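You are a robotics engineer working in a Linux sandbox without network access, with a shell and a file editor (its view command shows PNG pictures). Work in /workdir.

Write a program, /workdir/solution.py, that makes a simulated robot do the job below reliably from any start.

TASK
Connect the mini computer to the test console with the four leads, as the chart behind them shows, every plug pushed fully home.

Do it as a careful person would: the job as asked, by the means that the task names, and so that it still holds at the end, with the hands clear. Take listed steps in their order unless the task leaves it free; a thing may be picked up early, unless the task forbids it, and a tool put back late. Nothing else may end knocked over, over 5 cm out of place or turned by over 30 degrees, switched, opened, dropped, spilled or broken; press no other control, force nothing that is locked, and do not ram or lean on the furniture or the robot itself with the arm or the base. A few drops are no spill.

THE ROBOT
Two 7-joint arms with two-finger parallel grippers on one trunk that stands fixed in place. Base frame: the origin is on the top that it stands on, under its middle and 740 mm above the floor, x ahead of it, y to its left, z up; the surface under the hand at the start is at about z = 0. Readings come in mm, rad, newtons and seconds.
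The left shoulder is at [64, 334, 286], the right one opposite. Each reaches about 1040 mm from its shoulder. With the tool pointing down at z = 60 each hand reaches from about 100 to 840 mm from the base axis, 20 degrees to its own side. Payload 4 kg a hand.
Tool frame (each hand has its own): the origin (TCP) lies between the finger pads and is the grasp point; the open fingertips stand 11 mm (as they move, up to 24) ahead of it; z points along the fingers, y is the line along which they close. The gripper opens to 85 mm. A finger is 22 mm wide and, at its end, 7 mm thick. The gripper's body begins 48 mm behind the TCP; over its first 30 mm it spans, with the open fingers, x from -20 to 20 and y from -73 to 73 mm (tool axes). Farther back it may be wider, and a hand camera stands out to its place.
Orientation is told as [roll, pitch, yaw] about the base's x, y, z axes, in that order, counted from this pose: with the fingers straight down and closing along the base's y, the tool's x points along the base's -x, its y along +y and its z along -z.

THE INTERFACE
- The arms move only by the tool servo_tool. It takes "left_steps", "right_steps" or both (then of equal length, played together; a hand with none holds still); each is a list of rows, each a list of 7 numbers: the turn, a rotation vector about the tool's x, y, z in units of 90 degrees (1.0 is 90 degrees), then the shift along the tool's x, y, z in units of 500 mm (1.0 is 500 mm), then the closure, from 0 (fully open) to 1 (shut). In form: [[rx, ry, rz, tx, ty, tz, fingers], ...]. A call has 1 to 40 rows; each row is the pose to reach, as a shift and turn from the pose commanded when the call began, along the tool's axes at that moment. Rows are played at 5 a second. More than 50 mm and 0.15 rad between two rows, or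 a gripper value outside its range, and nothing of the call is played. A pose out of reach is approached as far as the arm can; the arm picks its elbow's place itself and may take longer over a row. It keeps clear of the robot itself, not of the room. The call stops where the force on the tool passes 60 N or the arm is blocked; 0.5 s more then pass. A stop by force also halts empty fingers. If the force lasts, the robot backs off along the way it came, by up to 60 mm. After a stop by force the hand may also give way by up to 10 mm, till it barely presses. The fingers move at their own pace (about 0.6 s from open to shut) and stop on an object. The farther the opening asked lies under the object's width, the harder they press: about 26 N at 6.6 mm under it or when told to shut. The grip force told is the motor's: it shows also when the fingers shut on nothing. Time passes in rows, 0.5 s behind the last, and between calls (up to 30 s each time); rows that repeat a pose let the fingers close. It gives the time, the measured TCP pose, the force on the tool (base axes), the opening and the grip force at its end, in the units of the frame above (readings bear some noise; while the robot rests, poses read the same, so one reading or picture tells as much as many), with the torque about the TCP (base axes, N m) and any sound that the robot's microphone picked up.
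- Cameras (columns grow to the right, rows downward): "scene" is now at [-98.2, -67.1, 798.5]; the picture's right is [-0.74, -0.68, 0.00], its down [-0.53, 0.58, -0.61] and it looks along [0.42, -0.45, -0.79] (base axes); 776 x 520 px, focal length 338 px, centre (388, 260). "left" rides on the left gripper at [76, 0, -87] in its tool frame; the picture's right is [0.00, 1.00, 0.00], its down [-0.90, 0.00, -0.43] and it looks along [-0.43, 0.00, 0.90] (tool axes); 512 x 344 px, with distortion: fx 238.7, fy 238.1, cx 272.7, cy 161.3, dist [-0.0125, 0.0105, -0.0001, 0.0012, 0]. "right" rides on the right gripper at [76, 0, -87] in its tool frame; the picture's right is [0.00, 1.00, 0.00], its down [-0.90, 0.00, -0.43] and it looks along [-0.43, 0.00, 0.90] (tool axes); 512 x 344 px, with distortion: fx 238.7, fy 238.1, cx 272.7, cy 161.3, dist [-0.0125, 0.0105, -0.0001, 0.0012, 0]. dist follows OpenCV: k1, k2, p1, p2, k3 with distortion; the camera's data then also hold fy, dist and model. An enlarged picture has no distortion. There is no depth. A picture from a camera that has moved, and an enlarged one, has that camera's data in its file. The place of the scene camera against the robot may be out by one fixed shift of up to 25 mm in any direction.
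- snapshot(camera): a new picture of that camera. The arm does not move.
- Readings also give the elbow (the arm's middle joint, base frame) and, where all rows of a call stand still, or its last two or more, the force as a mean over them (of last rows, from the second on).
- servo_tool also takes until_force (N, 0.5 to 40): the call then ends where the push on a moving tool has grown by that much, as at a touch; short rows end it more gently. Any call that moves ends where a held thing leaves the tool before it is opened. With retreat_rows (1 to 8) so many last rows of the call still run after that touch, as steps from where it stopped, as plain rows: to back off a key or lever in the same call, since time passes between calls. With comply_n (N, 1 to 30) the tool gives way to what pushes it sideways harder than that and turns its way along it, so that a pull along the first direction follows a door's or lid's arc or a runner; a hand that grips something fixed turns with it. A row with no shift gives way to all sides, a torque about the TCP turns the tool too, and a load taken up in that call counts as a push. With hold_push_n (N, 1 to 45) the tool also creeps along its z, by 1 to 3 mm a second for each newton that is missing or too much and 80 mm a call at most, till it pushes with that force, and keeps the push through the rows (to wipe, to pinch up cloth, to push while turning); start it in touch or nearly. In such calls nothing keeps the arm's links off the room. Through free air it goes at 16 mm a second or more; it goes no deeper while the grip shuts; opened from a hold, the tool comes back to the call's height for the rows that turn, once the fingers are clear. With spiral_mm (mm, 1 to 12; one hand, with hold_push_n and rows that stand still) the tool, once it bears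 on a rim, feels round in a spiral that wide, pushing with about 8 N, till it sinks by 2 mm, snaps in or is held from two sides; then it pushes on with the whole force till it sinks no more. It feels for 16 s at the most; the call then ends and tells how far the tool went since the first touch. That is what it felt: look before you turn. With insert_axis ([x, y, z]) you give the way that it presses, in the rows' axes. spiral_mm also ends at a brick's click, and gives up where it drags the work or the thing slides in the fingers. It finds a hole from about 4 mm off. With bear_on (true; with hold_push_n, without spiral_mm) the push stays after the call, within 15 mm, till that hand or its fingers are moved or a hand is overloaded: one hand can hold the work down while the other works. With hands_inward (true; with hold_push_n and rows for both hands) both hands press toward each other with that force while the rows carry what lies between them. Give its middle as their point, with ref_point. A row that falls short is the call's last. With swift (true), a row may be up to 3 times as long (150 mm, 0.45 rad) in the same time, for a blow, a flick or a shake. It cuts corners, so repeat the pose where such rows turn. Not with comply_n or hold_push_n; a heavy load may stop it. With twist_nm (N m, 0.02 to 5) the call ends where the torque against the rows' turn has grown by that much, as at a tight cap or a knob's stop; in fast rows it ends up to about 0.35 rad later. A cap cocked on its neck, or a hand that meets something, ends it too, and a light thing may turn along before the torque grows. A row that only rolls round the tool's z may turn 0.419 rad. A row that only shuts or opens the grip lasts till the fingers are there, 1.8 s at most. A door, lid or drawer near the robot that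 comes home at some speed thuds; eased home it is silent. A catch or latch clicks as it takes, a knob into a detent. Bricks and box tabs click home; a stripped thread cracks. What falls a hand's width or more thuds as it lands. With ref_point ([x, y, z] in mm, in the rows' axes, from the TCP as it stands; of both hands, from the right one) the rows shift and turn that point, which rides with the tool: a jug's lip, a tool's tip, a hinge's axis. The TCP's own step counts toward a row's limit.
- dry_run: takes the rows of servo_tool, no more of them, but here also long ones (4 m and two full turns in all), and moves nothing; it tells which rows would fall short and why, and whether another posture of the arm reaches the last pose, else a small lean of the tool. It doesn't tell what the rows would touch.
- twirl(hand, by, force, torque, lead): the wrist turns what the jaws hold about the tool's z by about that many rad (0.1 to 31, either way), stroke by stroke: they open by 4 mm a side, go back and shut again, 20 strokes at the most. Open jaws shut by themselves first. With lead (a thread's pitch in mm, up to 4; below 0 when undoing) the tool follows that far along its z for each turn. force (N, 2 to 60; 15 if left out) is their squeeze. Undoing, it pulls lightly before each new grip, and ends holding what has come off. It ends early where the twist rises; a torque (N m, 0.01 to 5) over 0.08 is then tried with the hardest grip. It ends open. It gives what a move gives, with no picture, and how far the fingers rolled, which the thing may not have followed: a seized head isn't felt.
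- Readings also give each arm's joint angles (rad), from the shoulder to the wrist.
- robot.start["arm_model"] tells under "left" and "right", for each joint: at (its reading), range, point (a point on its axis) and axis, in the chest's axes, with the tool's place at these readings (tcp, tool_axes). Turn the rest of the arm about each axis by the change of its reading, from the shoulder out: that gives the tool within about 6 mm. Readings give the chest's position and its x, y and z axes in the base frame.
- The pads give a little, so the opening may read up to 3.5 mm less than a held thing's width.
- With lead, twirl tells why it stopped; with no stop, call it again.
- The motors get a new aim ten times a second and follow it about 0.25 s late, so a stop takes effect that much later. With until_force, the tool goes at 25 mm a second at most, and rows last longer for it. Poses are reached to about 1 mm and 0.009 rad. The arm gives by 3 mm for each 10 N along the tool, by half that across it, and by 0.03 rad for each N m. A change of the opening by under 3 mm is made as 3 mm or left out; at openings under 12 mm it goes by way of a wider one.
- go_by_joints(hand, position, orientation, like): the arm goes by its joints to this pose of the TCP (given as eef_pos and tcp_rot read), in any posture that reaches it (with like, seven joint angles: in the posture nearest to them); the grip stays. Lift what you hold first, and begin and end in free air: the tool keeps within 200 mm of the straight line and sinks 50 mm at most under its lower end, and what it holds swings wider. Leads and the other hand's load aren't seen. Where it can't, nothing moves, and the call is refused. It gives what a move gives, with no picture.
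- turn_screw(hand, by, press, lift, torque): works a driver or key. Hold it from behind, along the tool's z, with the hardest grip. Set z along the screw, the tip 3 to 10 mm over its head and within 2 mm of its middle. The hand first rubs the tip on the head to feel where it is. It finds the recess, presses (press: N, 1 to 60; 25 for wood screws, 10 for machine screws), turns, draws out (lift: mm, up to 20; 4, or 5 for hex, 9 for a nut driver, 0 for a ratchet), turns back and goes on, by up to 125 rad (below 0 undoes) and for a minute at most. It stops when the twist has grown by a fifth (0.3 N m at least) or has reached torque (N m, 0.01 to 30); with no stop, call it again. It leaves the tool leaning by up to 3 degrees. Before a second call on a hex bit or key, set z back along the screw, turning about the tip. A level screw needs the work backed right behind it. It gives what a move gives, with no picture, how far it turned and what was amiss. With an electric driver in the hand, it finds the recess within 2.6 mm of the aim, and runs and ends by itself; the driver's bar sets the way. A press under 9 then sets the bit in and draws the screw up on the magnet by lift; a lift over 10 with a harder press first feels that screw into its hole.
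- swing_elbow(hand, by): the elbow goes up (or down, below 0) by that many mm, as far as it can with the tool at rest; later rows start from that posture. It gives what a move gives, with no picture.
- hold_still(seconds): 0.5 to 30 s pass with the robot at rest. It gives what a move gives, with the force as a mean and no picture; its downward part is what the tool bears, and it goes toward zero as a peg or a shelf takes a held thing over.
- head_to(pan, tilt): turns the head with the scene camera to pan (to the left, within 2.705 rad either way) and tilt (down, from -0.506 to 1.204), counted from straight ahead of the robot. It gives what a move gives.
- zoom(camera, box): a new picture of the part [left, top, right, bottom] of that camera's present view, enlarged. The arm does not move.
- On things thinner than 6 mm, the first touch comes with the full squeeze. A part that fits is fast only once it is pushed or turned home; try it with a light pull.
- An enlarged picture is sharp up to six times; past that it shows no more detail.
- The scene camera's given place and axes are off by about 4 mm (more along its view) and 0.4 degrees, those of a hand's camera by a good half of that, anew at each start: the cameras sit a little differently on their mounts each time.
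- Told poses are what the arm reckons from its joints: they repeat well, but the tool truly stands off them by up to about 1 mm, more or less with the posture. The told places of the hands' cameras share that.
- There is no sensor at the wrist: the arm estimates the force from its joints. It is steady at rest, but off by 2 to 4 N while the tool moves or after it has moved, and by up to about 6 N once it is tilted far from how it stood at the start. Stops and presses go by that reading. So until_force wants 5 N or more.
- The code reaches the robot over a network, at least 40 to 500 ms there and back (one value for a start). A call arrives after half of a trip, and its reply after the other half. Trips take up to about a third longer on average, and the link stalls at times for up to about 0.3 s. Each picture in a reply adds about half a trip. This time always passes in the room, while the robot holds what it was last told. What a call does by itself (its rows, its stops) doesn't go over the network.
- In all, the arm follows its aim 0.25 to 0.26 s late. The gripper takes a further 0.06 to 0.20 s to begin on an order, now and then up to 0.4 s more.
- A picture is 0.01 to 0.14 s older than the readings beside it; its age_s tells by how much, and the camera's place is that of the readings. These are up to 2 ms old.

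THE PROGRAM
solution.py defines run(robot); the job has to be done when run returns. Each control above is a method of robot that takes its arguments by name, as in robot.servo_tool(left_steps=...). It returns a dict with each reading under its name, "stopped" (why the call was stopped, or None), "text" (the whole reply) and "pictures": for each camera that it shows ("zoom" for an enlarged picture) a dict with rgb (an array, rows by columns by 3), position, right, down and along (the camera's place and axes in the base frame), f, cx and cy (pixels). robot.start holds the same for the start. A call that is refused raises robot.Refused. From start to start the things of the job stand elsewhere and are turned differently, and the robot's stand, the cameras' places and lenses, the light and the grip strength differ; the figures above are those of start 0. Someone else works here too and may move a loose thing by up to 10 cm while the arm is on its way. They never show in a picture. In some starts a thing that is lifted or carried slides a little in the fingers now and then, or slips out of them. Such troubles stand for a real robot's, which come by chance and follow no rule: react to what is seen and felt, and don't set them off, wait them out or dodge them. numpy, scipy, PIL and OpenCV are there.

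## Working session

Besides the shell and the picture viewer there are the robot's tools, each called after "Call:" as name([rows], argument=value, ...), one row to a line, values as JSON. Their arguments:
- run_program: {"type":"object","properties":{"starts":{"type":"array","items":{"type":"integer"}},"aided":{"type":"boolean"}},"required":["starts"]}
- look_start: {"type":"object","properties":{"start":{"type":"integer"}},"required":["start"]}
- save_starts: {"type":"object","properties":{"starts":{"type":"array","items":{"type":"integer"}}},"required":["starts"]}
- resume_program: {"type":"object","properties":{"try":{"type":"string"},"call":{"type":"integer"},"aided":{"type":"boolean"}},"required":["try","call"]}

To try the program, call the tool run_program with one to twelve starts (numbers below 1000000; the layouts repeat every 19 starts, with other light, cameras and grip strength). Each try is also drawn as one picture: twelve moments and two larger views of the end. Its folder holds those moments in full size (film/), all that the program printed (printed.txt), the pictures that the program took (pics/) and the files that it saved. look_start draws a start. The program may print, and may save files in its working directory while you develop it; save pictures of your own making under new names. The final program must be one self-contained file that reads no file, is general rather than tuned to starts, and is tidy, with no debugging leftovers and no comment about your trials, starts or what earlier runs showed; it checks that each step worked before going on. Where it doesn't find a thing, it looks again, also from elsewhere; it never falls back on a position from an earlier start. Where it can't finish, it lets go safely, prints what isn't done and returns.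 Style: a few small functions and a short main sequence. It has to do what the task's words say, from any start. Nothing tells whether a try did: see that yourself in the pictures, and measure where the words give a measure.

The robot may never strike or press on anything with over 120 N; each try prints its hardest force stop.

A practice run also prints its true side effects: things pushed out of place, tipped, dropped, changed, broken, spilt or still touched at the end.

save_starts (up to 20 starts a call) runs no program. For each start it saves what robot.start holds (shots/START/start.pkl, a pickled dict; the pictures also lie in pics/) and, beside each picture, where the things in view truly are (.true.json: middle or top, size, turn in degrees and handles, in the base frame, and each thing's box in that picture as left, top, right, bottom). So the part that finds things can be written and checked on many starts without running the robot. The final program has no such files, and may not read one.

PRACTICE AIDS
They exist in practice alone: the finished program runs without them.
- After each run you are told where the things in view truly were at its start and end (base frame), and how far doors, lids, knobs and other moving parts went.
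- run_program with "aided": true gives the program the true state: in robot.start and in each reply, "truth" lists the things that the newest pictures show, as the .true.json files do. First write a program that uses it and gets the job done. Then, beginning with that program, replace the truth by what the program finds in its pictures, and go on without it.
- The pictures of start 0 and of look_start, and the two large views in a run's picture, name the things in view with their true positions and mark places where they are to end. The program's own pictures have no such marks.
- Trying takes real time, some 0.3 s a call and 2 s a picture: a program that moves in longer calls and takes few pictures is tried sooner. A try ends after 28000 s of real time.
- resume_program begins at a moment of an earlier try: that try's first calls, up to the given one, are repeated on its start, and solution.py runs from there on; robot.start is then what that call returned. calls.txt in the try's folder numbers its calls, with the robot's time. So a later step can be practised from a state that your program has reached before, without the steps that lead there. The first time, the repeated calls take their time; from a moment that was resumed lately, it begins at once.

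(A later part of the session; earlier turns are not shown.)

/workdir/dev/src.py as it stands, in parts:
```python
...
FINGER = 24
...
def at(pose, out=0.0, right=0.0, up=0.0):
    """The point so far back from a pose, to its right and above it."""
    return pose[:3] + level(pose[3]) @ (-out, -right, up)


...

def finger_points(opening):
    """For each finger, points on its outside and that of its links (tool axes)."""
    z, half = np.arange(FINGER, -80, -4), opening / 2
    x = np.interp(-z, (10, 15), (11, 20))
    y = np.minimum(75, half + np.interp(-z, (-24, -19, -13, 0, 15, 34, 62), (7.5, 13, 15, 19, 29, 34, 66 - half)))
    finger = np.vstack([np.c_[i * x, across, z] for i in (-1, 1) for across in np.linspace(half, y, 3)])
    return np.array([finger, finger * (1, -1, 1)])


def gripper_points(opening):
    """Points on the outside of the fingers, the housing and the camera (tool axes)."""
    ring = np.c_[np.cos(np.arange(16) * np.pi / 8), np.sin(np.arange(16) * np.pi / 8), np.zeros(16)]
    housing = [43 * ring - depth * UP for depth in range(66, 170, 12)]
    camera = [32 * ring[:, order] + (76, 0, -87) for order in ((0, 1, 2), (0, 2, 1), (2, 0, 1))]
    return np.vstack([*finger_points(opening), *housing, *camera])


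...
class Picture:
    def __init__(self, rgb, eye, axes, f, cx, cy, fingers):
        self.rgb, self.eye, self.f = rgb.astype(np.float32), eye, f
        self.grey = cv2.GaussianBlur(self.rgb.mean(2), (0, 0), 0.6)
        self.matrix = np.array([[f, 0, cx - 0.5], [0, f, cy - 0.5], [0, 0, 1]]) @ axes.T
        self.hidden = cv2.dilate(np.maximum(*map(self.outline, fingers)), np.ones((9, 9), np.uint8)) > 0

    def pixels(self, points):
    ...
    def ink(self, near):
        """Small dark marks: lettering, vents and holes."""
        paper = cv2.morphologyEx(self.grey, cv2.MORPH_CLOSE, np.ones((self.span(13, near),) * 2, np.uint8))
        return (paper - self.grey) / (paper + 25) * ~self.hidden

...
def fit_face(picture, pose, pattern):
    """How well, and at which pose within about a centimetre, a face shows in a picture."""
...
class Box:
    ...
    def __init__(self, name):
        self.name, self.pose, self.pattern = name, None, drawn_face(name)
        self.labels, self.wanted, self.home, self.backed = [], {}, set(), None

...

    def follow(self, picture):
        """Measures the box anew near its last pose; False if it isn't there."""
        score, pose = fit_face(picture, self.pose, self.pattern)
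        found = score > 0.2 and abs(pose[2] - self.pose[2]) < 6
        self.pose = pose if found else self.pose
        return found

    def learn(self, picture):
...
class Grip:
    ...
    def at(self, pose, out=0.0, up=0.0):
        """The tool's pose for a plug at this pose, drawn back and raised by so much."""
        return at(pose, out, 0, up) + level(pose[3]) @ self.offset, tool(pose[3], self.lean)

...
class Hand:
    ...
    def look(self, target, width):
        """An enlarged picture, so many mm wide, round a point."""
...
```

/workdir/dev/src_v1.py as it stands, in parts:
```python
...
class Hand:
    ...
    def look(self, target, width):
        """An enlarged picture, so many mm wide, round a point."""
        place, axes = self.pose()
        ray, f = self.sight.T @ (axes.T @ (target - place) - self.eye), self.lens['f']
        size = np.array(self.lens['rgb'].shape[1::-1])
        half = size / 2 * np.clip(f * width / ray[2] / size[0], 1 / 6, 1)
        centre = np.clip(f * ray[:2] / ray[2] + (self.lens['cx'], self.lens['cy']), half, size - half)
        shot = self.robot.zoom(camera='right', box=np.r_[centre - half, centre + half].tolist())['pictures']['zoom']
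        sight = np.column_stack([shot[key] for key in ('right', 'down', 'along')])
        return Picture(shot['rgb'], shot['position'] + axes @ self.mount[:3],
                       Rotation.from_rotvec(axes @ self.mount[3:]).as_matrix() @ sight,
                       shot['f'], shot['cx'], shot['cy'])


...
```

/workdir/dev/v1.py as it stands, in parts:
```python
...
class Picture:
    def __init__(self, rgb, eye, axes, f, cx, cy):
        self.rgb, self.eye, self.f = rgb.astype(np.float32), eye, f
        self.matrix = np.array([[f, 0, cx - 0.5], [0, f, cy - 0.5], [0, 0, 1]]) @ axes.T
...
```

```bash
cd /workdir && sed -n 420,800p dev/src.py
```

```text
            corners = [at(pose, *corner) for corner in ((-24, -half), (-24, half), (16, half), (16, -half))]
            cv2.fillConvexPoly(taken, np.int32(local(self.corner, np.array(corners))[:, 1::-1]), 1)
        return taken


class Grip:
    """A way to hold a plug: the pads a little behind its middle, the tool leaning back over the cable.

    The open fingers leave the gaps on its left and right.
    """

    def __init__(self, colour, lean, gaps=(5, 5), by_cable=False):
        width, height = (5, 5) if by_cable else PLUGS[colour][:2]
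        self.colour, self.lean, self.gaps, self.width = colour, lean, gaps, width
        self.opening, self.back = width + sum(gaps), 4 + max(0, -0.35 * lean)
        tip = np.array([-self.back, (gaps[0] - gaps[1]) / 2, 1 + 11 * abs(np.sin(np.radians(lean))) - height / 2])
        self.offset = tip - FINGER * tool(0, lean)[:, 2]

    def at(self, pose, out=0.0, up=0.0):
        """The tool's pose for a plug at this pose, drawn back and raised by so much."""
        return at(pose, out, 0, up) + level(pose[3]) @ self.offset, tool(pose[3], self.lean)

    def crowd(self, table, pose):
        """How many square mm of other leads the open fingers would come down on or take in."""
        outs = self.back + np.linspace(-11, 11, 12)
        return sum(table.covered(self.colour, pose, outs, sign * (self.width / 2 + np.linspace(1, gap + 9, 7)))
                   for sign, gap in zip((-1, 1), self.gaps))


# ---------------------------------------------------------------- the hand

class Hand:
    """The right arm with its gripper and its camera."""

    def __init__(self, robot):
        self.robot, self.state, self.lens = robot, robot.start, robot.start['pictures']['right']
        self.opening, self.holding, self.boxes, self.mount = OPEN, None, [], np.zeros(6)
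        self.aim = place, axes = self.pose()
        self.eye = axes.T @ (self.lens['position'] - place)
        self.sight = axes.T @ np.column_stack([self.lens[key] for key in ('right', 'down', 'along')])

    def pose(self):
        turn = Rotation.from_euler('xyz', self.state['right_tcp_rot'])
        return np.array(self.state['right_eef_pos']), turn.as_matrix() @ DOWN

    def fits(self, pose, opening, gap, slack=0):
        """Whether the arm reaches a pose with slack to spare, and the gripper stays clear by gap."""
        place, axes = pose
        reach = np.linalg.norm(place - WRIST * axes[:, 2] - SHOULDER)
        if not NEAREST + slack < reach < FARTHEST - slack or (heading(-axes[:, 0]) + 72) % 360 > 292:
            return False
        outside = gripper_points(opening)
        points = place + outside @ axes.T
        return points[outside[:, 2] < -10, 2].min() > 12 and all(box.distance(points) > gap for box in self.boxes)

    def play(self, poses, step=40, **stops):
        """Takes the hand's aim through the poses in straight lines; False if a stop cut that short.

        In a touch the arm gives, so an aim beyond the touch is a push of about 2 N a mm.
        """
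        path = [pose for start, end in zip([self.aim] + poses, poses) for pose in between(start, end, step)]
        for first in range(0, len(path), 38):
            (place, axes), part = self.aim, path[first:first + 38]
            rows = [[*Rotation.from_matrix(axes.T @ turned).as_rotvec() / (np.pi / 2),
                     *axes.T @ (point - place) / 500, 1 - self.opening / OPEN] for point, turned in part]
            self.state = self.robot.servo_tool(right_steps=rows + rows[-1:], **stops)
            self.aim = self.pose() if self.state['stopped'] else part[-1]
            if self.state['stopped']:
                return False
        return True

    def move(self, *poses, step=40, **stops):
        """Goes through free air. What it misses the last pose by is made good on the next move."""
        for path in (poses, poses[-1:], poses[-1:]):
            if not self.play(list(path), step, **stops):
                raise Trouble('the hand was stopped on its way')
            miss = np.linalg.norm(self.pose()[0] - poses[-1][0])
            self.aim = blend(self.aim, self.pose(), 0.5 if miss < 1.5 else 1)
            if miss < 3:
                return
        raise Trouble('the hand did not reach its place')

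    def shift(self, by, step=40, **stops):
        return self.play([(self.aim[0] + by, self.aim[1])], step, **stops)

    def travel(self, pose, step=40):
        """Goes to a pose through the air, higher up wherever the boxes or the arm's reach ask for it."""
        path = [self.pose()] + between(self.pose(), pose, 15)
        opening = self.state['right_opening']
        lifts = [next((z for z in range(0, 260, 5) if self.fits((place + z * UP, axes), opening, 3, 2)), 0)
                 for place, axes in path]
        lifts[1:-1] = np.max([lifts[:-2], lifts[1:-1], lifts[2:]], 0)
        path = [(place + z * UP, axes) for (place, axes), z in zip(path, lifts)]
        self.move(*(path if any(lifts) else path[-1:]), step=step)

    def jaws(self, opening):
        """Opens or shuts the fingers and tells the gap between them."""
        self.opening = opening
        self.state = self.robot.servo_tool(right_steps=[[0] * 6 + [1 - opening / OPEN]] * 4)
        return self.state['right_opening']

    def press(self, point, way):
        """Pushes a point of what it holds along a way, feeling round for a hole; True at a snap."""
        place, axes = self.aim
        self.state = self.robot.servo_tool(right_steps=[[0] * 6 + [1]] * 5, hold_push_n=26, spiral_mm=4,
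                                           insert_axis=(way @ axes).tolist(), ref_point=((point - place) @ axes).tolist())
        self.aim = self.pose()
        return 'snap' in str(self.state.get('heard'))

    def view(self, target, axes, distance):
        """Brings the camera to so far from a target, which then shows below the fingers."""
        self.travel((target - axes @ (self.eye + distance * np.array([-0.276, 0, 0.961])), axes))

    def look(self, target, width):
        """An enlarged picture, so many mm wide, round a point."""
        place, axes = self.pose()
        ray, f = self.sight.T @ (axes.T @ (target - place) - self.eye), self.lens['f']
        size = np.array(self.lens['rgb'].shape[1::-1])
        half = size / 2 * np.clip(f * width / ray[2] / size[0], 1 / 6, 1)
        centre = np.clip(f * ray[:2] / ray[2] + (self.lens['cx'], self.lens['cy']), half, size - half)
        shot = self.robot.zoom(camera='right', box=np.r_[centre - half, centre + half].tolist())['pictures']['zoom']
        sight = np.column_stack([shot[key] for key in ('right', 'down', 'along')])
        return Picture(shot['rgb'], shot['position'] + axes @ self.mount[:3],
                       Rotation.from_rotvec(axes @ self.mount[3:]).as_matrix() @ sight,
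                       shot['f'], shot['cx'], shot['cy'], place + finger_points(self.state['right_opening']) @ axes.T)


# ---------------------------------------------------------------- getting ready

def overlook(hand, place):
    """Takes the open hand to where its camera sees both boxes and the table in front of them."""
    hand.travel((at(place, 235, 0, 342), tool(place[3], 6)))
    hand.jaws(OPEN)


def spot_boxes(hand, boxes, around):
    """Looks for both faces from above a pose; True if it found them."""
    overlook(hand, around)
    pictures = [(hand.look(at(around, 0, right, 30), 400), shifted(around, 0, right)) for right in (-106, 106)]
    rows = [(picture, row) for picture, near in pictures for row in vent_rows(picture, near)]
    fits = [[fit_face(picture, row, box.pattern) for picture, row in rows] for box in boxes]
    pairs = [pair for pair in product(*fits) if np.linalg.norm(pair[0][1][:2] - pair[1][1][:2]) > 180]
    best = max(pairs, key=lambda pair: pair[0][0] + pair[1][0], default=[(0, None)])
    if min(score for score, _ in best) < 0.45:
        return False
    for box, (_, pose) in zip(boxes, best):
        box.pose = pose
    hand.boxes = boxes
    return True


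def find_boxes(hand, boxes):
    """Searches the arm's side of the table, from the middle of its reach outwards."""
    ahead = np.r_[SHOULDER[:2], 0, 45]
    lookouts = [shifted(ahead, out, right, 0, turn) for turn in (0, -40, 40) for out in (-200, -80)
                for right in (320, 400, 240)]
    for around in ([middle(boxes)] if hand.boxes else []) + lookouts:
        if spot_boxes(hand, boxes, around) and spot_boxes(hand, boxes, middle(boxes)):
            return
    raise Trouble('the computer and the console were not found')


def inspect(hand, box, turn=0, lean=35, roll=0, distance=240):
    """A close picture of a box's face, in which the box has been measured anew."""
    hand.view(at(box.pose, up=30), tool(box.pose[3] + turn, lean, roll), distance)
    picture = hand.look(at(box.pose, up=30), 240)
    if not box.follow(picture):
        raise Trouble(f'the {box.name} is not where it was')
    return picture


def calibrate(hand, box):
    """Finds how the camera sits on its mount: the shift and turn with which all views of a box agree."""
    rows, sides = [], []
    for view in ((0, 12, 0, 270), (-35, 30, 0, 230), (0, 35, -25, 230), (35, 30, 0, 230), (0, 45, 0, 170)):
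        eye = inspect(hand, box, *view).eye
        axes = hand.pose()[1]
        rows.append(4 * np.hstack([axes, np.cross(axes.T, at(box.pose, up=20) - eye).T, -np.eye(3)]))
        sides.append(-4 * box.pose[:3])
    likely = np.diag([1 / 2] * 3 + [1 / np.radians(0.25)] * 3 + [0, 0, 1 / 1.5])
    hand.mount += np.linalg.lstsq(np.vstack(rows + [likely]), np.hstack(sides + [np.zeros(9)]), rcond=None)[0][:6]


def push_back(hand, box):
    """Eases a box back against the rail behind it, which then bears the push of the plugs."""
    for out, roll, lean, right in product((22, 56), (0, 22), (24, 16, 32), (0, 17, -17)):
        axes = tool(box.pose[3], lean, roll)
        place = at(box.pose, out, right, 24) - FINGER * axes[:, 2]
        if all(hand.fits((place + up * UP, axes), 0, 4, 4) for up in (0, 20, 45, 70)):
            hand.travel((place + 70 * UP, axes))
            hand.jaws(0)
            hand.move((place, axes), step=15, until_force=12)
            ahead = level(box.pose[3])[:, 0]
            hand.shift((out + 90) * ahead, 3, until_force=13)
            hand.shift(-out * ahead, 10)
            hand.shift(80 * UP)
            return


def read_chart(hand, boxes):
    """Learns from the chart behind the boxes which socket each lead belongs in."""
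    place = middle(boxes)
    for out, right, width in ((110, 0, 600), (160, 0, 720), (110, 60, 720), (110, -60, 720), (200, 0, 1000)):
        hand.travel((at(place, out, right, 330), tool(place[3], 68)))
        picture = hand.look(at(place, -240, 0, 260), width)
        for view in chart_views(picture):
            certainty, wanted = read_view(view, boxes)
            if certainty > 0.7:
                for box, sockets in zip(boxes, wanted):
                    box.wanted = sockets
                return
    raise Trouble('the chart could not be read')


def prepare(hand, boxes):
    find_boxes(hand, boxes)
    calibrate(hand, boxes[1])
    for box in boxes:
        inspect(hand, box)
        box.learn(inspect(hand, box))
    read_chart(hand, boxes)


def locate(hand, boxes):
    overlook(hand, middle(boxes))
    if not all(box.follow(hand.look(at(box.pose, up=30), 300)) for box in boxes):
        find_boxes(hand, boxes)


def survey(hand, boxes):
    """Looks over the boxes, sees to it that they stand at the rail, and maps the leads."""
    locate(hand, boxes)
    for box in boxes:
        if box.backed is None or np.linalg.norm(box.pose[:2] - box.backed) > 8:
            push_back(hand, box)
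            locate(hand, boxes)
            box.backed = box.pose[:2]
    return Table([hand.look(at(middle(boxes), 150, right), 480) for right in (-130, 130)], boxes)


# ---------------------------------------------------------------- handling the plugs

def can_insert(hand, grip, box):
    seat = box.seat(grip.colour)
    return (hand.fits(grip.at(seat), grip.width + 4, 1)
            and hand.fits(grip.at(seat, PLUGS[grip.colour][2] + 8), grip.width, 1, 2))


def leans_for(hand, colour, box):
    """The leans at which the hand can push this plug home, those with room to spare first."""
    leans = [lean for lean in LEANS if can_insert(hand, Grip(colour, lean), box)]
    return sorted(leans, key=lambda lean: -sum(abs(other - lean) <= 4 for other in leans))


def choose_grip(hand, table, colour, pose, leans, by_cable=False):
    """The grip that reaches a plug clear of the boxes, with the least of the other leads in its way."""
    grips = []
    for gaps in ((5, 5), (2.5, 5), (5, 2.5), (2.5, 2.5)):
        choices = (Grip(colour, lean, gaps, by_cable) for lean in leans + LEANS)
        grips += islice((grip for grip in choices if hand.fits(grip.at(pose), grip.opening, 3, 6)
                         and hand.fits(grip.at(pose, up=30), grip.opening, 3)), 1)
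    return min(grips, key=lambda grip: grip.crowd(table, pose) // 8, default=None)


def check_hold(hand):
    """Makes sure that the plug is in the fingers, and measures how it sits there."""
    if abs(hand.state['right_opening'] - hand.holding.width) > 2.2:
        hand.holding = None
        raise Trouble('the lead is not in the fingers')
    if hand.holding.width > 5:
        measure_hold(hand)


def measure_hold(hand):
    place, axes = hand.pose()
    hand.look(place + axes @ (-5, 0, 19), 72)


def grasp(hand, grip, pose):
    """Goes down over a plug or a cable till the fingertips touch, shuts the fingers and lifts it."""
    hand.play([grip.at(pose, up=-3.5)], 4, until_force=12)
    above = hand.pose()[0][2] - grip.at(pose, up=-1.3)[0][2]
    if above > 7:
        raise Trouble('the fingers came down on something')
    hand.move(grip.at(pose, up=above + 0.6), step=5)
    hand.jaws(0)
    grip.offset[1], hand.holding = 0, grip
    hand.move(grip.at(pose, up=55), step=12)
    check_hold(hand)


def take(hand, grip, pose):
    """Picks a plug up after a close look at it."""
    hand.travel(grip.at(pose, up=65))
    hand.jaws(grip.opening)
    score, pose = fit_plug(hand.look(pose[:3], 110), grip.colour, pose)
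    if score < 0.45 or not hand.fits(grip.at(pose), grip.opening, 0):
        raise Trouble('the plug is not where it was')
    hand.move(grip.at(pose, up=14), step=15, until_force=12)
    grasp(hand, grip, pose)


def free_place(hand, table, box, grips):
    """A bare place for the held plug that all these grips reach, where its cable bends it least."""
    colour, places = grips[0].colour, []
    anchor, side = table.other_end(colour, box), table.side(box)
    for out, right, turn in product(range(70, 231, 10), range(-150, 151, 10), range(0, 91, 15)):
        place = np.r_[at(table.middle, out, right, PLUGS[colour][1] / 2), table.middle[3] - side * turn]
        chord = (place[:3] - anchor)[:2]
        slack = 1 - np.linalg.norm(chord) / LEAD
        if slack > 0.05 and side * local(table.middle, anchor + np.r_[chord, 0])[1] > side * local(table.middle, anchor)[1]:
            strain = abs(wrap(place[3] - heading(chord) - side * 120 * np.sqrt(slack)))
            crowd = table.covered(colour, place, np.arange(-28, 41, 4), np.arange(-24, 25, 3))
            places.append((crowd + strain + 100 * slack + out / 4, place))
    for _, place in sorted(places, key=lambda place: place[0]):
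        if all(hand.fits(grip.at(place), grip.width + 8, 6, 3) for grip in grips):
            return place
    raise Trouble('there is no place to lay the plug')


def lay_down(hand, place):
    """Lays down what the hand holds. The fingers stay close beside it, for the cable is springy."""
    grip = hand.holding
    hand.travel(grip.at(place, up=45), 20)
    hand.play([grip.at(place, up=-1)], 5, until_force=8)
    hand.jaws(max(12, grip.width + 5))
    hand.holding = None


def regrip(hand, table, box):
    """Takes the held plug anew on the table, at a lean that suits its socket."""
    old, leans = hand.holding, leans_for(hand, hand.holding.colour, box)
    if not leans:
        raise Trouble('the socket cannot be reached')
    grips = [Grip(old.colour, lean) for lean in np.linspace(old.lean, leans[0], 6)]
    place = free_place(hand, table, box, [old] + grips)
    lay_down(hand, place)
    hand.play([grip.at(place, up=1.5) for grip in grips], 4, until_force=12)
    grasp(hand, grips[-1], place)


def plug_in(hand, box):
    """Takes the held plug to its socket and pushes it home; False if that needs a new grip."""
    colour, nose = hand.holding.colour, PLUGS[hand.holding.colour][2]
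    if not can_insert(hand, hand.holding, box):
        return False
    hand.travel(hand.holding.at(box.seat(colour), nose + 70, 15), 20)
    check_hold(hand)
    grip = hand.holding
    hand.travel(grip.at(box.seat(colour), nose + 16, 28), 20)
    if not box.follow(hand.look(at(box.pose, up=30), 230)):
        raise Trouble(f'the {box.name} is not where it was')
    if not can_insert(hand, grip, box):
        return False
    seat = box.seat(colour)
    hand.move(grip.at(seat, nose + 12), step=8, until_force=12)
    hand.move(grip.at(seat, nose + 5), step=4, until_force=12)
    if not hand.press(at(seat, -14), level(seat[3])[:, 0]):
        hand.shift(at(seat, nose + 20) - seat[:3], 4)
        check_hold(hand)
        return False
    hand.jaws(grip.width + 4)
    hand.holding = None
    box.home.add(colour)
    hand.shift(at(seat, 2, 0, 30) - seat[:3], 8)
    hand.shift(at(seat, 25, 0, 70) - seat[:3])
    return True


def rake(hand, pose, box):
    """Draws a plug that lies too near a face for the gripper away from it, with shut fingertips."""
    out, right, _ = local(box.pose, at(pose, 19))
    start, end = max(14, out - 30), max(out + 8, 72 if box.name == 'console' else 52)
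    for aside, roll, lean in product((0, -12, 12, -24, 24), (0, 22), (26, 14, 4, 34)):
        axes = tool(box.pose[3], lean, roll)
        height = 1.5 + 11 * abs(axes[2, 0]) + 7 * abs(axes[2, 1]) - box.pose[2]
        first, last = (at(box.pose, y, right + aside, height) - FINGER * axes[:, 2] for y in (start, end))
        above = first - 90 * axes[:, 2]
        if all(hand.fits((place, axes), 0, 2, 3) for place in (above, (above + first) / 2, first, last)):
            hand.travel((above, axes))
            hand.jaws(0)
```

```bash
cd /workdir && sed -n 800,1300p dev/src.py; cat dev/dbg.py; cat dev/build.sh dev/lib.py dev/sm.sh dev/pp.py
```

```text
            hand.jaws(0)
            hand.move((first - 14 * axes[:, 2], axes), step=12, until_force=12)
            hand.play([(first, axes)], 3, until_force=8)
            hand.shift(last - first, 5, until_force=15)
            hand.shift((first - last) * 3 / (end - start) + 6 * UP, 5)
            hand.shift(-80 * axes[:, 2], 15)
            return
    raise Trouble('the plug cannot be reached')


def tow(hand, table, colour, box, attempt):
    """Brings a plug that can't be seen or gripped out into the open, by its cable."""
    anchor, side = table.other_end(colour, box), table.side(box)
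    target = shifted(table.middle, (170, 210, 130)[attempt % 3], 50 * side, 2.5)
    for pose in sorted(table.cable(colour), key=lambda pose: -np.linalg.norm(pose[:3] - anchor))[:40]:
        onward = pose[3] if level(pose[3])[:, 0] @ (pose[:3] - anchor) > 0 else pose[3] + 180
        turn = wrap(table.middle[3] - 80 * side - onward)
        for yaw in (pose[3], pose[3] + 180):
            start, end = np.r_[pose[:3], yaw], np.r_[target[:3], yaw + turn]
            leans = [lean for lean in LEANS if hand.fits(Grip(colour, lean, by_cable=True).at(end), 15, 6, 3)]
            grip = choose_grip(hand, table, colour, start, leans, by_cable=True)
            if grip and grip.lean in leans and grip.crowd(table, start) < 12:
                hand.travel(grip.at(start, up=50))
                hand.jaws(grip.opening + 4)
                hand.move(grip.at(start, up=12), step=15, until_force=12)
                grasp(hand, grip, start)
                hand.travel(grip.at(start, up=110), 20)
                hand.travel(grip.at(end, up=80), 15)
                lay_down(hand, end)
                hand.shift(70 * UP, 15)
                return
    raise Trouble('the cable cannot be reached')


def let_go(hand, table, box):
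    """After a failed step: lays down whatever the hand holds and lifts the hand clear."""
    try:
        if hand.holding and abs(hand.state['right_opening'] - hand.holding.width) < 2.2:
            hand.shift(hand.aim[1][:, 0] * (10, 10, 0), 5)
            hand.shift(max(0, 90 - hand.aim[0][2]) * UP, 12)
            lay_down(hand, free_place(hand, table, box, [hand.holding]))
    except Trouble as trouble:
        print(f'Letting go in the air: {trouble}')
    hand.jaws(hand.opening or max(12, hand.state['right_opening'] + 5))
    hand.holding = None
    hand.shift(max(0, 130 - hand.aim[0][2]) * UP, 12)


def work_on(hand, table, colour, box, attempt):
    """Does the next thing for one end of a lead: plugs it in, or else moves it to a better place."""
    pose = table.plug_for(colour, box)
    if pose is None or attempt % 3 == 2:
        return tow(hand, table, colour, box, attempt // 2)
    grip = choose_grip(hand, table, colour, pose, leans_for(hand, colour, box))
    if not grip:
        near = min(table.boxes, key=lambda near: near.distance(pose[None, :3]))
        if near.distance(pose[None, :3]) < 85:
            return rake(hand, pose, near)
        return tow(hand, table, colour, box, attempt)
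    take(hand, grip, pose)
    for _ in range(4):
        if plug_in(hand, box):
            return
        regrip(hand, table, box)
    raise Trouble('the plug does not go in')


def next_end(hand, table, ends):
    """The first of the ends, or the one whose plug lies where that one would have to be raked."""
    pose = table.plug_for(*ends[0])
    if pose is not None and not choose_grip(hand, table, ends[0][0], pose, []):
        for colour, box in ends[1:]:
            other = table.plug_for(colour, box)
            if other is not None and np.linalg.norm(other[:2] - pose[:2]) < 85 and local(table.middle, other[:3])[0] < 110:
                if choose_grip(hand, table, colour, other, []):
                    return colour, box
    return ends[0]


def open_ends(boxes):
    return [(colour, box) for colour in PLUGS for box in boxes[::-1] if colour not in box.home]


def connect(hand, boxes):
    tried = Counter()
    while True:
        table = survey(hand, boxes)
        ends = sorted((end for end in open_ends(boxes) if tried[end] < TRIES), key=lambda end: tried[end] // 5)
        if not ends:
            return
        colour, box = next_end(hand, table, ends)
        try:
            work_on(hand, table, colour, box, tried[colour, box])
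        except Trouble as trouble:
            print(f'{colour} lead, {box.name}: {trouble}')
            let_go(hand, table, box)
        tried[colour, box] += 1


def run(robot):
    hand, boxes = Hand(robot), [Box('computer'), Box('console')]
    try:
        prepare(hand, boxes)
        connect(hand, boxes)
    except (Trouble, robot.Refused) as trouble:
        print(f'Stopped: {trouble}')
    for colour, box in open_ends(boxes):
        print(f'Not done: the {colour} lead is not plugged into the {box.name}.')
    if not open_ends(boxes):
        print('All four leads are plugged in.')


# ======== debug wrapper
import functools, pickle, time as _time
np.set_printoptions(precision=1, suppress=True, linewidth=200)
_U = np.array([1, -1, 0]) / np.sqrt(2); _V = np.array([1, 1, 0]) / np.sqrt(2)
def _w(p):
    p = np.asarray(p, float)
    return np.r_[p[:3] @ _U, p[:3] @ _V, p[2:]]
_LOG = []; _N = [0, 0.0]; _PICS = []
def _log(*a): _LOG.append(f'[{_N[0]} {_N[1]:.0f}s] ' + ' '.join(str(x) for x in a))
def _s(x):
    if isinstance(x, Box): return x.name
    if isinstance(x, Grip): return f'Grip({x.colour},{x.lean:.0f},{x.gaps[0]}/{x.gaps[1]}{",cable" if x.width == 5 else ""})'
    if isinstance(x, np.ndarray) and x.shape == (4,): return str(_w(x))
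    if isinstance(x, tuple): return '(' + ','.join(_s(y) for y in x) + ')'
    if isinstance(x, float): return f'{x:.2f}'
    if isinstance(x, (str, int, bool)): return str(x)
    return ''
def _trace(name, before=True, after=False, owner=None):
    f = getattr(owner, name) if owner else globals()[name]
    @functools.wraps(f)
    def g(*a, **k):
        if before: _log('>', name, *[_s(x) for x in a])
        try: r = f(*a, **k)
        except Trouble as e: _log('! TROUBLE', name, e); raise
        if after: _log('<', name, _s(r), *([] if before else [_s(x) for x in a]))
        return r
    setattr(owner, name, g) if owner else globals().__setitem__(name, g)
for _n in ('find_boxes', 'calibrate', 'push_back', 'read_chart', 'take', 'lay_down', 'rake', 'plug_in', 'let_go', 'work_on', 'regrip', 'tow'): _trace(_n)
_trace('press', False, True, Hand)
for _n in ('fit_face', 'fit_plug', 'read_view'): _trace(_n, False, True)
_survey = survey
def survey(hand, boxes):
    t = _survey(hand, boxes)
    _log('SURVEY', 'mount', hand.mount[:3], {c: [str(_w(p) - np.r_[_w(t.middle)[:2], 0, 0]) for p in v] for c, v in t.plugs.items()})
    return t
_look = Hand.look
def _look2(self, target, width):
    p = _look(self, target, width)
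    import inspect as _i
    q = object.__new__(Picture); q.__dict__ = dict(p.__dict__); q.rgb = p.rgb.astype(np.uint8); del q.grey
    _PICS.append(dict(n=_N[0], by=_i.stack()[1].function, pic=q.__dict__, target=target, tool=self.pose(), mount=self.mount.copy(), opening=self.state['right_opening'], holding=self.holding and dict(self.holding.__dict__),
                      boxes=[dict(name=b.name, pose=b.pose.copy(), home=set(b.home), wanted=dict(b.wanted), pattern=b.pattern, backed=b.backed) for b in self.boxes]))
    return p
Hand.look = _look2
class _Proxy:
    def __init__(s, r): s._r = r; s.start = r.start; s.Refused = r.Refused
    def __getattr__(s, n):
        def call(**k):
            r = getattr(s._r, n)(**k); _N[0] += 1
            if 'right_eef_pos' in r:
                _N[1] = r['time_s']; R = Rotation.from_euler('xyz', r['right_tcp_rot']).as_euler('yxz', degrees=True)
                extra = {a: str(b)[:60] for a, b in r.items() if not a.startswith(('left', 'right_', 'right joints', 'chest', 'head')) and a not in ('text', 'truth', 'pictures', 'time_s') and b}
                _log('   .', len(k.get('right_steps', [])), _w(r['right_eef_pos']), R * (-1, 1, 1), 'F', _w(r['right_force']), 'op', r['right_opening'], r['right_gripper_force'], extra or '')
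            return r
        return call
_run = run
def run(robot):
    t0 = _time.process_time()
    try: _run(_Proxy(robot))
    finally:
        print('calls', _N[0], 'sim', _N[1], 'cpu', round(_time.process_time() - t0), *[f'{k} {sum(v in l for l in _LOG)}' for k, v in dict(blocked='< press False', regrips='> regrip', rakes='> rake', tows='> tow').items()])
        open('log.txt', 'w').write('\n'.join(_LOG) + '\n'); pickle.dump(_PICS, open('pics.pkl', 'wb'))
def _resumed(robot):
    robot = _Proxy(robot)
    robot.start = dict(robot.start, pictures=robot.snapshot(camera='right')['pictures'])
    hand = Hand(robot)
    hand.opening = 0 if robot.start['right_gripper_force'] > 10 else robot.start['right_opening']
    return robot, hand
#!/bin/sh
cd /workdir; cat dev/src.py dev/dbg.py $1 > solution.py; python3 -c "import solution"
import sys, pickle, glob, time
sys.path.insert(0, '/workdir/dev')
from src import *
import src
np.set_printoptions(precision=1, suppress=True, linewidth=200)
U = np.array([1, -1, 0]) / np.sqrt(2); V = np.array([1, 1, 0]) / np.sqrt(2)
def w(p): return np.r_[p[:3] @ U, p[:3] @ V, p[2:]]
def load(p):
    q = object.__new__(Picture); q.__dict__ = dict(p['pic']); q.rgb = q.rgb.astype(np.float32); q.grey = cv2.GaussianBlur(q.rgb.mean(2), (0, 0), 0.6)
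    op = p.get('opening') or (p['holding']['width'] if p['holding'] else 85)
    q.hidden = cv2.dilate(np.maximum(*map(q.outline, p['tool'][0] + finger_points(op) @ p['tool'][1].T)), np.ones((9, 9), np.uint8)) > 0
    return q
def pics(run): return pickle.load(open(f'/workdir/runs/{run}/pics.pkl', 'rb'))
def boxes_of(p):
    out = []
    for b in p['boxes']:
        x = Box(b['name']); x.__dict__.update(b); out.append(x)
    return out
#!/bin/sh
# short log
grep -E 'SURVEY|TROUBLE work|> take|> lay|> rake|> plug_in|< press|> regrip|> tow|NOTE' runs/$1/log.txt | sed -e "s/SURVEY mount \[[^]]*\]//" -e "s/'//g" -e 's/  */ /g' -e 's/\.[0-9]//g' -e 's/\. / /g' -e 's/\.\]/]/g' -e 's/[a-z]*: \[\],* *//g' -e 's/! TROUBLE work_on/!!/' | cut -c1-200
import sys, pickle, numpy as np, cv2
# pp.py run out cols scale by[:every] | n1,n2
P = pickle.load(open(f'runs/{sys.argv[1]}/pics.pkl','rb'))
cols, sc = int(sys.argv[3]), float(sys.argv[4])
sel = sys.argv[5]
if sel[0].isdigit():
    ns = [int(x) for x in sel.split(',')]; Q = [p for p in P if p['n'] in ns]
else:
    Q = [p for p in P if p['by'] == sel]
    if len(sys.argv) > 6: Q = Q[slice(*[int(x) if x else None for x in sys.argv[6].split(':')])]
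ims = []
for p in Q:
    im = cv2.resize(p['pic']['rgb'][:, :, ::-1], None, fx=sc, fy=sc, interpolation=cv2.INTER_AREA if sc < 1 else cv2.INTER_CUBIC)
    im = np.ascontiguousarray(im[::-1, ::-1]); cv2.putText(im, str(p['n']), (4, 16), 0, 0.55, (0, 0, 255), 2); ims.append(im)
h = max(i.shape[0] for i in ims); w = max(i.shape[1] for i in ims)
ims = [cv2.copyMakeBorder(i, 0, h - i.shape[0], 0, w - i.shape[1], 0) for i in ims]
while len(ims) % cols: ims.append(np.zeros_like(ims[0]))
cv2.imwrite(sys.argv[2], np.vstack([np.hstack(ims[k:k + cols]) for k in range(0, len(ims), cols)]))
print([(p['n'], p['by']) for p in Q], ims[0].shape)
```

```bash
cd /workdir && python3 - <<'E'
s=open('dev/src.py').read()
s=s.replace("def __init__(self, rgb, eye, axes, f, cx, cy, fingers):","def __init__(self, rgb, eye, axes, f, cx, cy):")
s=s.replace("        self.hidden = cv2.dilate(np.maximum(*map(self.outline, fingers)), np.ones((9, 9), np.uint8)) > 0\n","")
s=s.replace(" / (paper + 25) * ~self.hidden"," / (paper + 25)")
s=s.replace("shot['f'], shot['cx'], shot['cy'], place + finger_points(self.state['right_opening']) @ axes.T)","shot['f'], shot['cx'], shot['cy'])")
s=s.replace('''def finger_points(opening):
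    """For each finger, points on its outside and that of its links (tool axes)."""
    z, half = np.arange(FINGER, -80, -4), opening / 2
    x = np.interp(-z, (10, 15), (11, 20))
    y = np.minimum(75, half + np.interp(-z, (-24, -19, -13, 0, 15, 34, 62), (7.5, 13, 15, 19, 29, 34, 66 - half)))
    finger = np.vstack([np.c_[i * x, across, z] for i in (-1, 1) for across in np.linspace(half, y, 3)])
    return np.array([finger, finger * (1, -1, 1)])


def gripper_points(opening):
    """Points on the outside of the fingers, the housing and the camera (tool axes)."""
''','''def gripper_points(opening):
    """Points on the outside of the fingers, their links, the housing and the camera (tool axes)."""
    z, half = np.arange(FINGER, -80, -4), opening / 2
    x = np.interp(-z, (10, 15), (11, 20))
    y = np.minimum(75, half + np.interp(-z, (-24, -19, -13, 0, 15, 34, 62), (7.5, 13, 15, 19, 29, 34, 66 - half)))
    finger = np.vstack([np.c_[i * x, across, z] for i in (-1, 1) for across in np.linspace(half, y, 3)])
''')
s=s.replace("np.vstack([*finger_points(opening), *housing, *camera])","np.vstack([finger, finger * (1, -1, 1), *housing, *camera])")
s=s.replace('''        """Measures the box anew near its last pose; False if it isn't there."""
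        score, pose = fit_face(picture, self.pose, self.pattern)
        found = score > 0.2 and abs(pose[2] - self.pose[2]) < 6
        self.pose = pose if found else self.pose
        return found
''','''        """Whether the box is still about where it was. If it shows well, it is measured anew."""
        score, pose = fit_face(picture, self.pose, self.pattern)
        if score > 0.5 and abs(pose[2] - self.pose[2]) < 6:
            self.pose = pose
        return score > (0.2 if partly_hidden else 0.5)
''').replace("def follow(self, picture):","def follow(self, picture, partly_hidden=False):")
s=s.replace("if not box.follow(hand.look(at(box.pose, up=30), 230)):","if not box.follow(hand.look(at(box.pose, up=30), 230), partly_hidden=True):")
open('dev/src.py','w').write(s)
l=open('dev/lib.py').read()
l='\n'.join(x for x in l.split('\n') if 'q.hidden' not in x and "op = p.get" not in x)
open('dev/lib.py','w').write(l)
E
sh dev/build.sh; cat dev/held.py
```

```text
import sys, pickle, glob, time
sys.path.insert(0, '/workdir/dev')
from src_v1 import *
np.set_printoptions(precision=1, suppress=True, linewidth=200)

def rim(colour, x, size, first, last):
    angle = np.radians(np.linspace(first, last, (last - first) // 10 + 1))
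    ring, power = np.c_[np.cos(angle), np.sin(angle)], 2 if size[0] == size[1] else 8
    ring /= np.linalg.norm(ring, power, axis=1, keepdims=True)
    return np.c_[np.full(len(ring), x), ring * size / 2]

def plug_edges(colour):
    width, height, nose = PLUGS[colour]
    body, neck, tip = np.array([width, height]), np.full(2, 0.7 * height), np.array(HOLES[colour]) - 0.8
    low = 0 if colour == 'black' else -50
    rims = [rim(colour, *a) for a in ((14 + nose, tip, 20, 160), (14, 0.95 * body, 20, 160), (-12.6, body, 20, 160), (-14, 0.95 * body, low, 180 - low),
            (-14, neck, 0, 180), (-24, np.full(2, 6.2), 0, 180))]
    lines = [np.linspace(a * side, b * side, n) for side in (np.array([1, 1, 1]), np.array([1, -1, 1])) for a, b, n in
             (((12, width / 2, 0 if colour == 'black' else height / 2 - 1.2), (-12, width / 2, 0 if colour == 'black' else height / 2 - 1.2), 9),
              ((-14, neck[0] / 2, 0), (-24, 3.1, 0), 6))]
    return np.hstack([(c[:-1], c[1:]) for c in rims + lines])

def fit_held(picture, colour, tool_pose, offset, lean, show=None):
    place, axes = tool_pose
    edges = plug_edges(colour)
    smooth = cv2.GaussianBlur(np.log(picture.rgb + 12), (0, 0), picture.f / 700)
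    slopes = [cv2.Sobel(smooth, -1, *d) * picture.f / 800 for d in ((1, 0), (0, 1))]
    frame = axes @ tool(0, lean).T
    centre = place - frame @ offset
    sight = frame.T @ (centre - picture.eye) * (1, 0, 1); sight /= np.linalg.norm(sight)
    across = np.cross(sight, (0, 1, 0))
    def ends(changes):
        changes = np.atleast_2d(changes)
        turns = Rotation.from_euler('y', -changes[:, 2:3], degrees=True).as_matrix()
        moved = np.einsum('nij,ekj->enki', turns, edges) + (changes[:, [0, 1, 3]] @ np.array([across, sight, (0, 1, 0)]))[:, None]
        return picture.pixels(centre + moved @ frame.T).astype(np.float32)
    def score(changes):
        a, b = ends(changes)
        run = (b - a) / np.linalg.norm(b - a, axis=2, keepdims=True)
        dx, dy = (cv2.remap(s, (a + b) / 2, None, cv2.INTER_LINEAR) for s in slopes)
        step = np.linalg.norm(dx * run[..., 1:] - dy * run[..., :1], axis=2)
        along = np.linalg.norm(dx * run[..., :1] + dy * run[..., 1:], axis=2)
        return ((step - along).clip(0) / (step + 0.6)).mean(1) - 2e-4 * np.atleast_2d(changes)[:, 1] ** 2
    grid = np.array(list(product(np.arange(-9, 9.1, 0.4), (-4, 0, 4), np.arange(-20, 21, 2), (-0.5, 0, 0.5))))
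    s = score(grid)
    best, change = max((polish(lambda c: score(c)[0], grid[k], [0.3, 2, 1.5, 0.3]) for k in np.argsort(-s)[:4]), key=lambda r: r[0])
    if show is not None:
        a, b = ends(change); m = ((a + b) / 2)[0]
        c = picture.pixels(centre).astype(int); k = 1800 / picture.f
        M = np.array([[-k, 0, 130 + k * c[0]], [0, -k, 400 * 0.55 + k * c[1]]])
        im = cv2.warpAffine(np.uint8(255 * (picture.rgb[..., ::-1] / 255) ** 0.6), M, (260, 480), flags=cv2.INTER_CUBIC)
        for x, y in m @ M[:, :2].T + M[:, 2]: cv2.circle(im, (int(x), int(y)), 1, (0, 255, 0), -1)
        show.append(im)
    return best, change

def load(p):
    q = object.__new__(Picture); q.__dict__ = dict(p['pic']); q.rgb = q.rgb.astype(np.float32); q.grey = cv2.GaussianBlur(q.rgb.mean(2), (0, 0), 0.6)
    return q
if __name__ == '__main__':
    res = {}
    for f in sorted(glob.glob('/workdir/runs/0[01][09]_*/pics.pkl')):
        for p in pickle.load(open(f, 'rb')):
            if p['by'] == 'plug_in':
                h = p['holding']; show = []
                s, c = fit_held(load(p), h['colour'], p['tool'], h['offset'], h['lean'], show)
                res.setdefault(h['colour'], []).append((f[23:25], p['n'], h['lean'], s, c, show[0]))
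    for colour, R in res.items():
        print(colour, ' | '.join(f'{r[0]}:{r[1]} L{r[2]} {r[3]:.2f} {r[4][:3]}' for r in R))
    cv2.imwrite('/tmp/a.png', np.hstack([R[k][5] for R in res.values() for k in (0, 5)][:6]))
```

Call:
run_program(starts=[38,42,45,50])

```text
start 38: the program ran to its end; ended at 1115 s after 717 calls; force stops 0; side effects: none; picture: runs/017_start38/film.png
truly, at the start (base frame, mm): black power lead middle [312.0, -459.0, 3.0]; black plug middle [195.0, -327.0, 6.0], turned 40.0 degrees; black plug middle [424.0, -596.0, 6.0], turned -140.0 degrees; red video lead middle [237.0, -544.0, 3.0]; red plug middle [355.0, -676.0, 6.0], turned -137.0 degrees; white usb lead middle [379.0, -409.0, 3.0]; white plug middle [251.0, -289.0, 5.0], turned 46.0 degrees; white plug middle [503.0, -536.0, 5.0], turned -134.0 degrees; blue network lead middle [264.0, -499.0, 3.0]; blue plug middle [387.0, -628.0, 6.0], turned -135.0 degrees; teal staff t-shirt middle [350.0, 19.0, 56.0], its own corners (two of the hem, then the upper outer ends) [[269.0, -25.0, 6.0], [316.0, -4.0, 5.0], [323.0, -91.0, 19.0], [337.0, -64.0, 5.0]], the middle of its top edge [374.0, 48.0, 100.0], 10% lying open; test console middle [527.0, -393.0, 56.0], turned -45.0 degrees; white washing tub middle [350.0, 21.0, 40.0], turned -45.0 degrees; mini computer middle [364.0, -260.0, 30.0], turned -44.0 degrees
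truly, at the end (base frame, mm): black power lead middle [299.0, -417.0, 12.0]; black plug middle [273.0, -284.0, 6.0], turned -15.0 degrees; black plug middle [423.0, -400.0, 36.0], turned -45.0 degrees; red video lead middle [316.0, -516.0, 15.0]; red plug middle [166.0, -492.0, 6.0], turned 51.0 degrees; red plug middle [449.0, -423.0, 37.0], turned -46.0 degrees; white usb lead middle [368.0, -459.0, 20.0]; white plug middle [351.0, -325.0, 36.0], turned -42.0 degrees; white plug middle [500.0, -472.0, 36.0], turned -44.0 degrees; blue network lead middle [360.0, -467.0, 21.0]; blue plug middle [379.0, -347.0, 36.0], turned -42.0 degrees; blue plug middle [477.0, -446.0, 36.0], turned -44.0 degrees; teal staff t-shirt middle [350.0, 19.0, 56.0], its own corners (two of the hem, then the upper outer ends) [[269.0, -25.0, 6.0], [316.0, -4.0, 5.0], [323.0, -91.0, 19.0], [337.0, -64.0, 5.0]], the middle of its top edge [374.0, 48.0, 100.0], 10% lying open; white washing tub middle [350.0, 21.0, 40.0], turned -45.0 degrees; test console middle [527.0, -394.0, 56.0], turned -44.0 degrees; mini computer middle [375.0, -246.0, 30.0], turned -42.0 degrees
black lead, computer: the lead is not in the fingers
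black lead, computer: the hand did not reach its place
black lead, computer: the lead is not in the fingers
black lead, computer: the hand did not reach its place
black lead, computer: the hand did not reach its place
red lead, computer: the lead is not in the fingers
red lead, computer: the hand did not reach its place
red lead, computer: the lead is not in the fingers
red lead, computer: the hand did not reach its place
black lead, computer: the lead is not in the fingers
red lead, computer: the lead is not in the fingers
red lead, computer: the lead is not in the fingers
red lead, computer: the hand did not reach its place
Not done: the black lead is not plugged into the computer.
Not done: the red lead is not plugged into the computer.
calls 717 sim 1112.6 cpu 112 blocked 0 regrips 6 rakes 3 tows 9

start 42: the program ran to its end; ended at 757 s after 398 calls; force stops 0; side effects: none; picture: runs/017_start42/film.png
truly, at the start (base frame, mm): black power lead middle [268.0, -574.0, 4.0]; black plug middle [142.0, -463.0, 6.0], turned 29.0 degrees; black plug middle [430.0, -632.0, 6.0], turned -105.0 degrees; red video lead middle [250.0, -610.0, 3.0]; red plug middle [120.0, -491.0, 6.0], turned 46.0 degrees; red plug middle [375.0, -735.0, 6.0], turned -134.0 degrees; white usb lead middle [355.0, -461.0, 3.0]; white plug middle [224.0, -343.0, 5.0], turned 47.0 degrees; white plug middle [481.0, -585.0, 5.0], turned -133.0 degrees; blue network lead middle [292.0, -558.0, 3.0]; blue plug middle [171.0, -426.0, 6.0], turned 44.0 degrees; blue plug middle [405.0, -698.0, 6.0], turned -137.0 degrees; teal staff t-shirt middle [350.0, -51.0, 56.0], its own corners (two of the hem, then the upper outer ends) [[269.0, -96.0, 6.0], [316.0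, -75.0, 5.0], [323.0, -162.0, 19.0], [337.0, -134.0, 5.0]], the middle of its top edge [374.0, -23.0, 100.0], 10% lying open; white washing tub middle [350.0, -50.0, 40.0], turned -45.0 degrees; mini computer middle [378.0, -314.0, 30.0], turned -45.0 degrees
truly, at the end (base frame, mm): black power lead middle [292.0, -452.0, 24.0]; black plug middle [279.0, -319.0, 36.0], turned -45.0 degrees; black plug middle [426.0, -466.0, 36.0], turned -45.0 degrees; red video lead middle [289.0, -532.0, 14.0]; red plug middle [117.0, -504.0, 6.0], turned 72.0 degrees; red plug middle [450.0, -491.0, 36.0], turned -45.0 degrees; white usb lead middle [367.0, -527.0, 21.0]; white plug middle [354.0, -394.0, 36.0], turned -45.0 degrees; white plug middle [500.0, -540.0, 36.0], turned -45.0 degrees; blue network lead middle [358.0, -535.0, 21.0]; blue plug middle [380.0, -417.0, 36.0], turned -45.0 degrees; blue plug middle [477.0, -514.0, 36.0], turned -45.0 degrees; teal staff t-shirt middle [350.0, -51.0, 56.0], its own corners (two of the hem, then the upper outer ends) [[269.0, -96.0, 6.0], [316.0, -75.0, 5.0], [323.0, -162.0, 19.0], [337.0, -134.0, 5.0]], the middle of its top edge [374.0, -23.0, 100.0], 10% lying open; white washing tub middle [350.0, -50.0, 40.0], turned -45.0 degrees; mini computer middle [381.0, -316.0, 30.0], turned -45.0 degrees
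red lead, console: the socket cannot be reached
red lead, console: the socket cannot be reached
Stopped: the hand did not reach its place
Not done: the red lead is not plugged into the computer.
calls 398 sim 756.7 cpu 55 blocked 1 regrips 4 rakes 1 tows 1

start 45: the program ran to its end; ended at 471 s after 298 calls; force stops 0; side effects: none; picture: runs/017_start45/film.png
truly, at the start (base frame, mm): black power lead middle [319.0, -529.0, 3.0]; black plug middle [189.0, -410.0, 6.0], turned 46.0 degrees; black plug middle [444.0, -655.0, 6.0], turned -134.0 degrees; red video lead middle [250.0, -597.0, 3.0]; red plug middle [119.0, -479.0, 6.0], turned 47.0 degrees; red plug middle [377.0, -720.0, 6.0], turned -133.0 degrees; white usb lead middle [358.0, -468.0, 3.0]; white plug middle [239.0, -337.0, 5.0], turned 41.0 degrees; white plug middle [471.0, -603.0, 5.0], turned -139.0 degrees; blue network lead middle [270.0, -548.0, 3.0]; blue plug middle [144.0, -421.0, 6.0], turned 44.0 degrees; blue plug middle [390.0, -680.0, 6.0], turned -136.0 degrees; teal staff t-shirt middle [350.0, -51.0, 56.0], its own corners (two of the hem, then the upper outer ends) [[269.0, -96.0, 6.0], [316.0, -75.0, 5.0], [323.0, -162.0, 19.0], [337.0, -134.0, 5.0]], the middle of its top edge [374.0, -23.0, 100.0], 10% lying open; white washing tub middle [350.0, -50.0, 40.0], turned -45.0 degrees
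truly, at the end (base frame, mm): black power lead middle [288.0, -449.0, 24.0]; black plug middle [276.0, -317.0, 36.0], turned -45.0 degrees; black plug middle [423.0, -465.0, 36.0], turned -49.0 degrees; red video lead middle [284.0, -526.0, 14.0]; red plug middle [116.0, -482.0, 6.0], turned 64.0 degrees; red plug middle [446.0, -491.0, 36.0], turned -48.0 degrees; white usb lead middle [360.0, -525.0, 20.0]; white plug middle [351.0, -391.0, 36.0], turned -45.0 degrees; white plug middle [493.0, -543.0, 36.0], turned -49.0 degrees; blue network lead middle [352.0, -532.0, 22.0]; blue plug middle [377.0, -414.0, 36.0], turned -45.0 degrees; blue plug middle [471.0, -516.0, 36.0], turned -48.0 degrees; teal staff t-shirt middle [350.0, -51.0, 56.0], its own corners (two of the hem, then the upper outer ends) [[269.0, -96.0, 6.0], [316.0, -75.0, 5.0], [323.0, -162.0, 19.0], [337.0, -134.0, 5.0]], the middle of its top edge [374.0, -23.0, 100.0], 10% lying open; white washing tub middle [350.0, -50.0, 40.0], turned -45.0 degrees; mini computer middle [379.0, -313.0, 30.0], turned -45.0 degrees
Stopped: the hand did not reach its place
Not done: the red lead is not plugged into the computer.
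calls 298 sim 471.2 cpu 40 blocked 0 regrips 1 rakes 1 tows 0

start 50: the program ran to its end; ended at 781 s after 451 calls; force stops 0; side effects: none; picture: runs/017_start50/film.png
truly, at the start (base frame, mm): black power lead middle [350.0, -487.0, 4.0]; black plug middle [194.0, -405.0, 6.0], turned 61.0 degrees; black plug middle [496.0, -588.0, 6.0], turned -129.0 degrees; red video lead middle [245.0, -610.0, 3.0]; red plug middle [368.0, -737.0, 6.0], turned -135.0 degrees; white usb lead middle [352.0, -510.0, 3.0]; white plug middle [236.0, -383.0, 5.0], turned 47.0 degrees; white plug middle [470.0, -638.0, 5.0], turned -128.0 degrees; blue network lead middle [282.0, -547.0, 3.0]; blue plug middle [403.0, -679.0, 6.0], turned -136.0 degrees; teal staff t-shirt middle [350.0, -51.0, 56.0], its own corners (two of the hem, then the upper outer ends) [[269.0, -96.0, 6.0], [316.0, -75.0, 5.0], [323.0, -162.0, 19.0], [337.0, -134.0, 5.0]], the middle of its top edge [374.0, -23.0, 100.0], 10% lying open; test console middle [527.0, -464.0, 56.0], turned -45.0 degrees; white washing tub middle [350.0, -50.0, 40.0], turned -45.0 degrees; mini computer middle [378.0, -314.0, 30.0], turned -45.0 degrees
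truly, at the end (base frame, mm): black power lead middle [292.0, -449.0, 19.0]; black plug middle [276.0, -316.0, 36.0], turned -44.0 degrees; black plug middle [426.0, -466.0, 36.0], turned -46.0 degrees; red video lead middle [317.0, -476.0, 22.0]; red plug middle [301.0, -342.0, 36.0], turned -43.0 degrees; red plug middle [450.0, -491.0, 36.0], turned -45.0 degrees; white usb lead middle [396.0, -580.0, 14.0]; white plug middle [259.0, -468.0, 13.0], turned 33.0 degrees; white plug middle [534.0, -670.0, -32.0], turned -92.0 degrees; blue network lead middle [358.0, -532.0, 19.0]; blue plug middle [376.0, -414.0, 36.0], turned -45.0 degrees; blue plug middle [477.0, -514.0, 36.0], turned -45.0 degrees; teal staff t-shirt middle [350.0, -51.0, 56.0], its own corners (two of the hem, then the upper outer ends) [[269.0, -96.0, 6.0], [316.0, -75.0, 5.0], [323.0, -162.0, 19.0], [337.0, -134.0, 5.0]], the middle of its top edge [374.0, -23.0, 100.0], 10% lying open; white washing tub middle [350.0, -50.0, 40.0], turned -45.0 degrees; mini computer middle [378.0, -313.0, 30.0], turned -45.0 degrees; test console middle [528.0, -463.0, 56.0], turned -45.0 degrees
white lead, computer: the plug is not where it was
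white lead, computer: the plug is not where it was
white lead, computer: the fingers came down on something
white lead, computer: the fingers came down on something
red lead, console: the socket cannot be reached
red lead, console: the socket cannot be reached
red lead, console: the lead is not in the fingers
red lead, console: the socket cannot be reached
white lead, computer: the plug is not where it was
white lead, computer: the plug is not where it was
white lead, computer: the fingers came down on something
Not done: the white lead is not plugged into the computer.
calls 451 sim 779.4 cpu 63 blocked 0 regrips 5 rakes 0 tows 4
```

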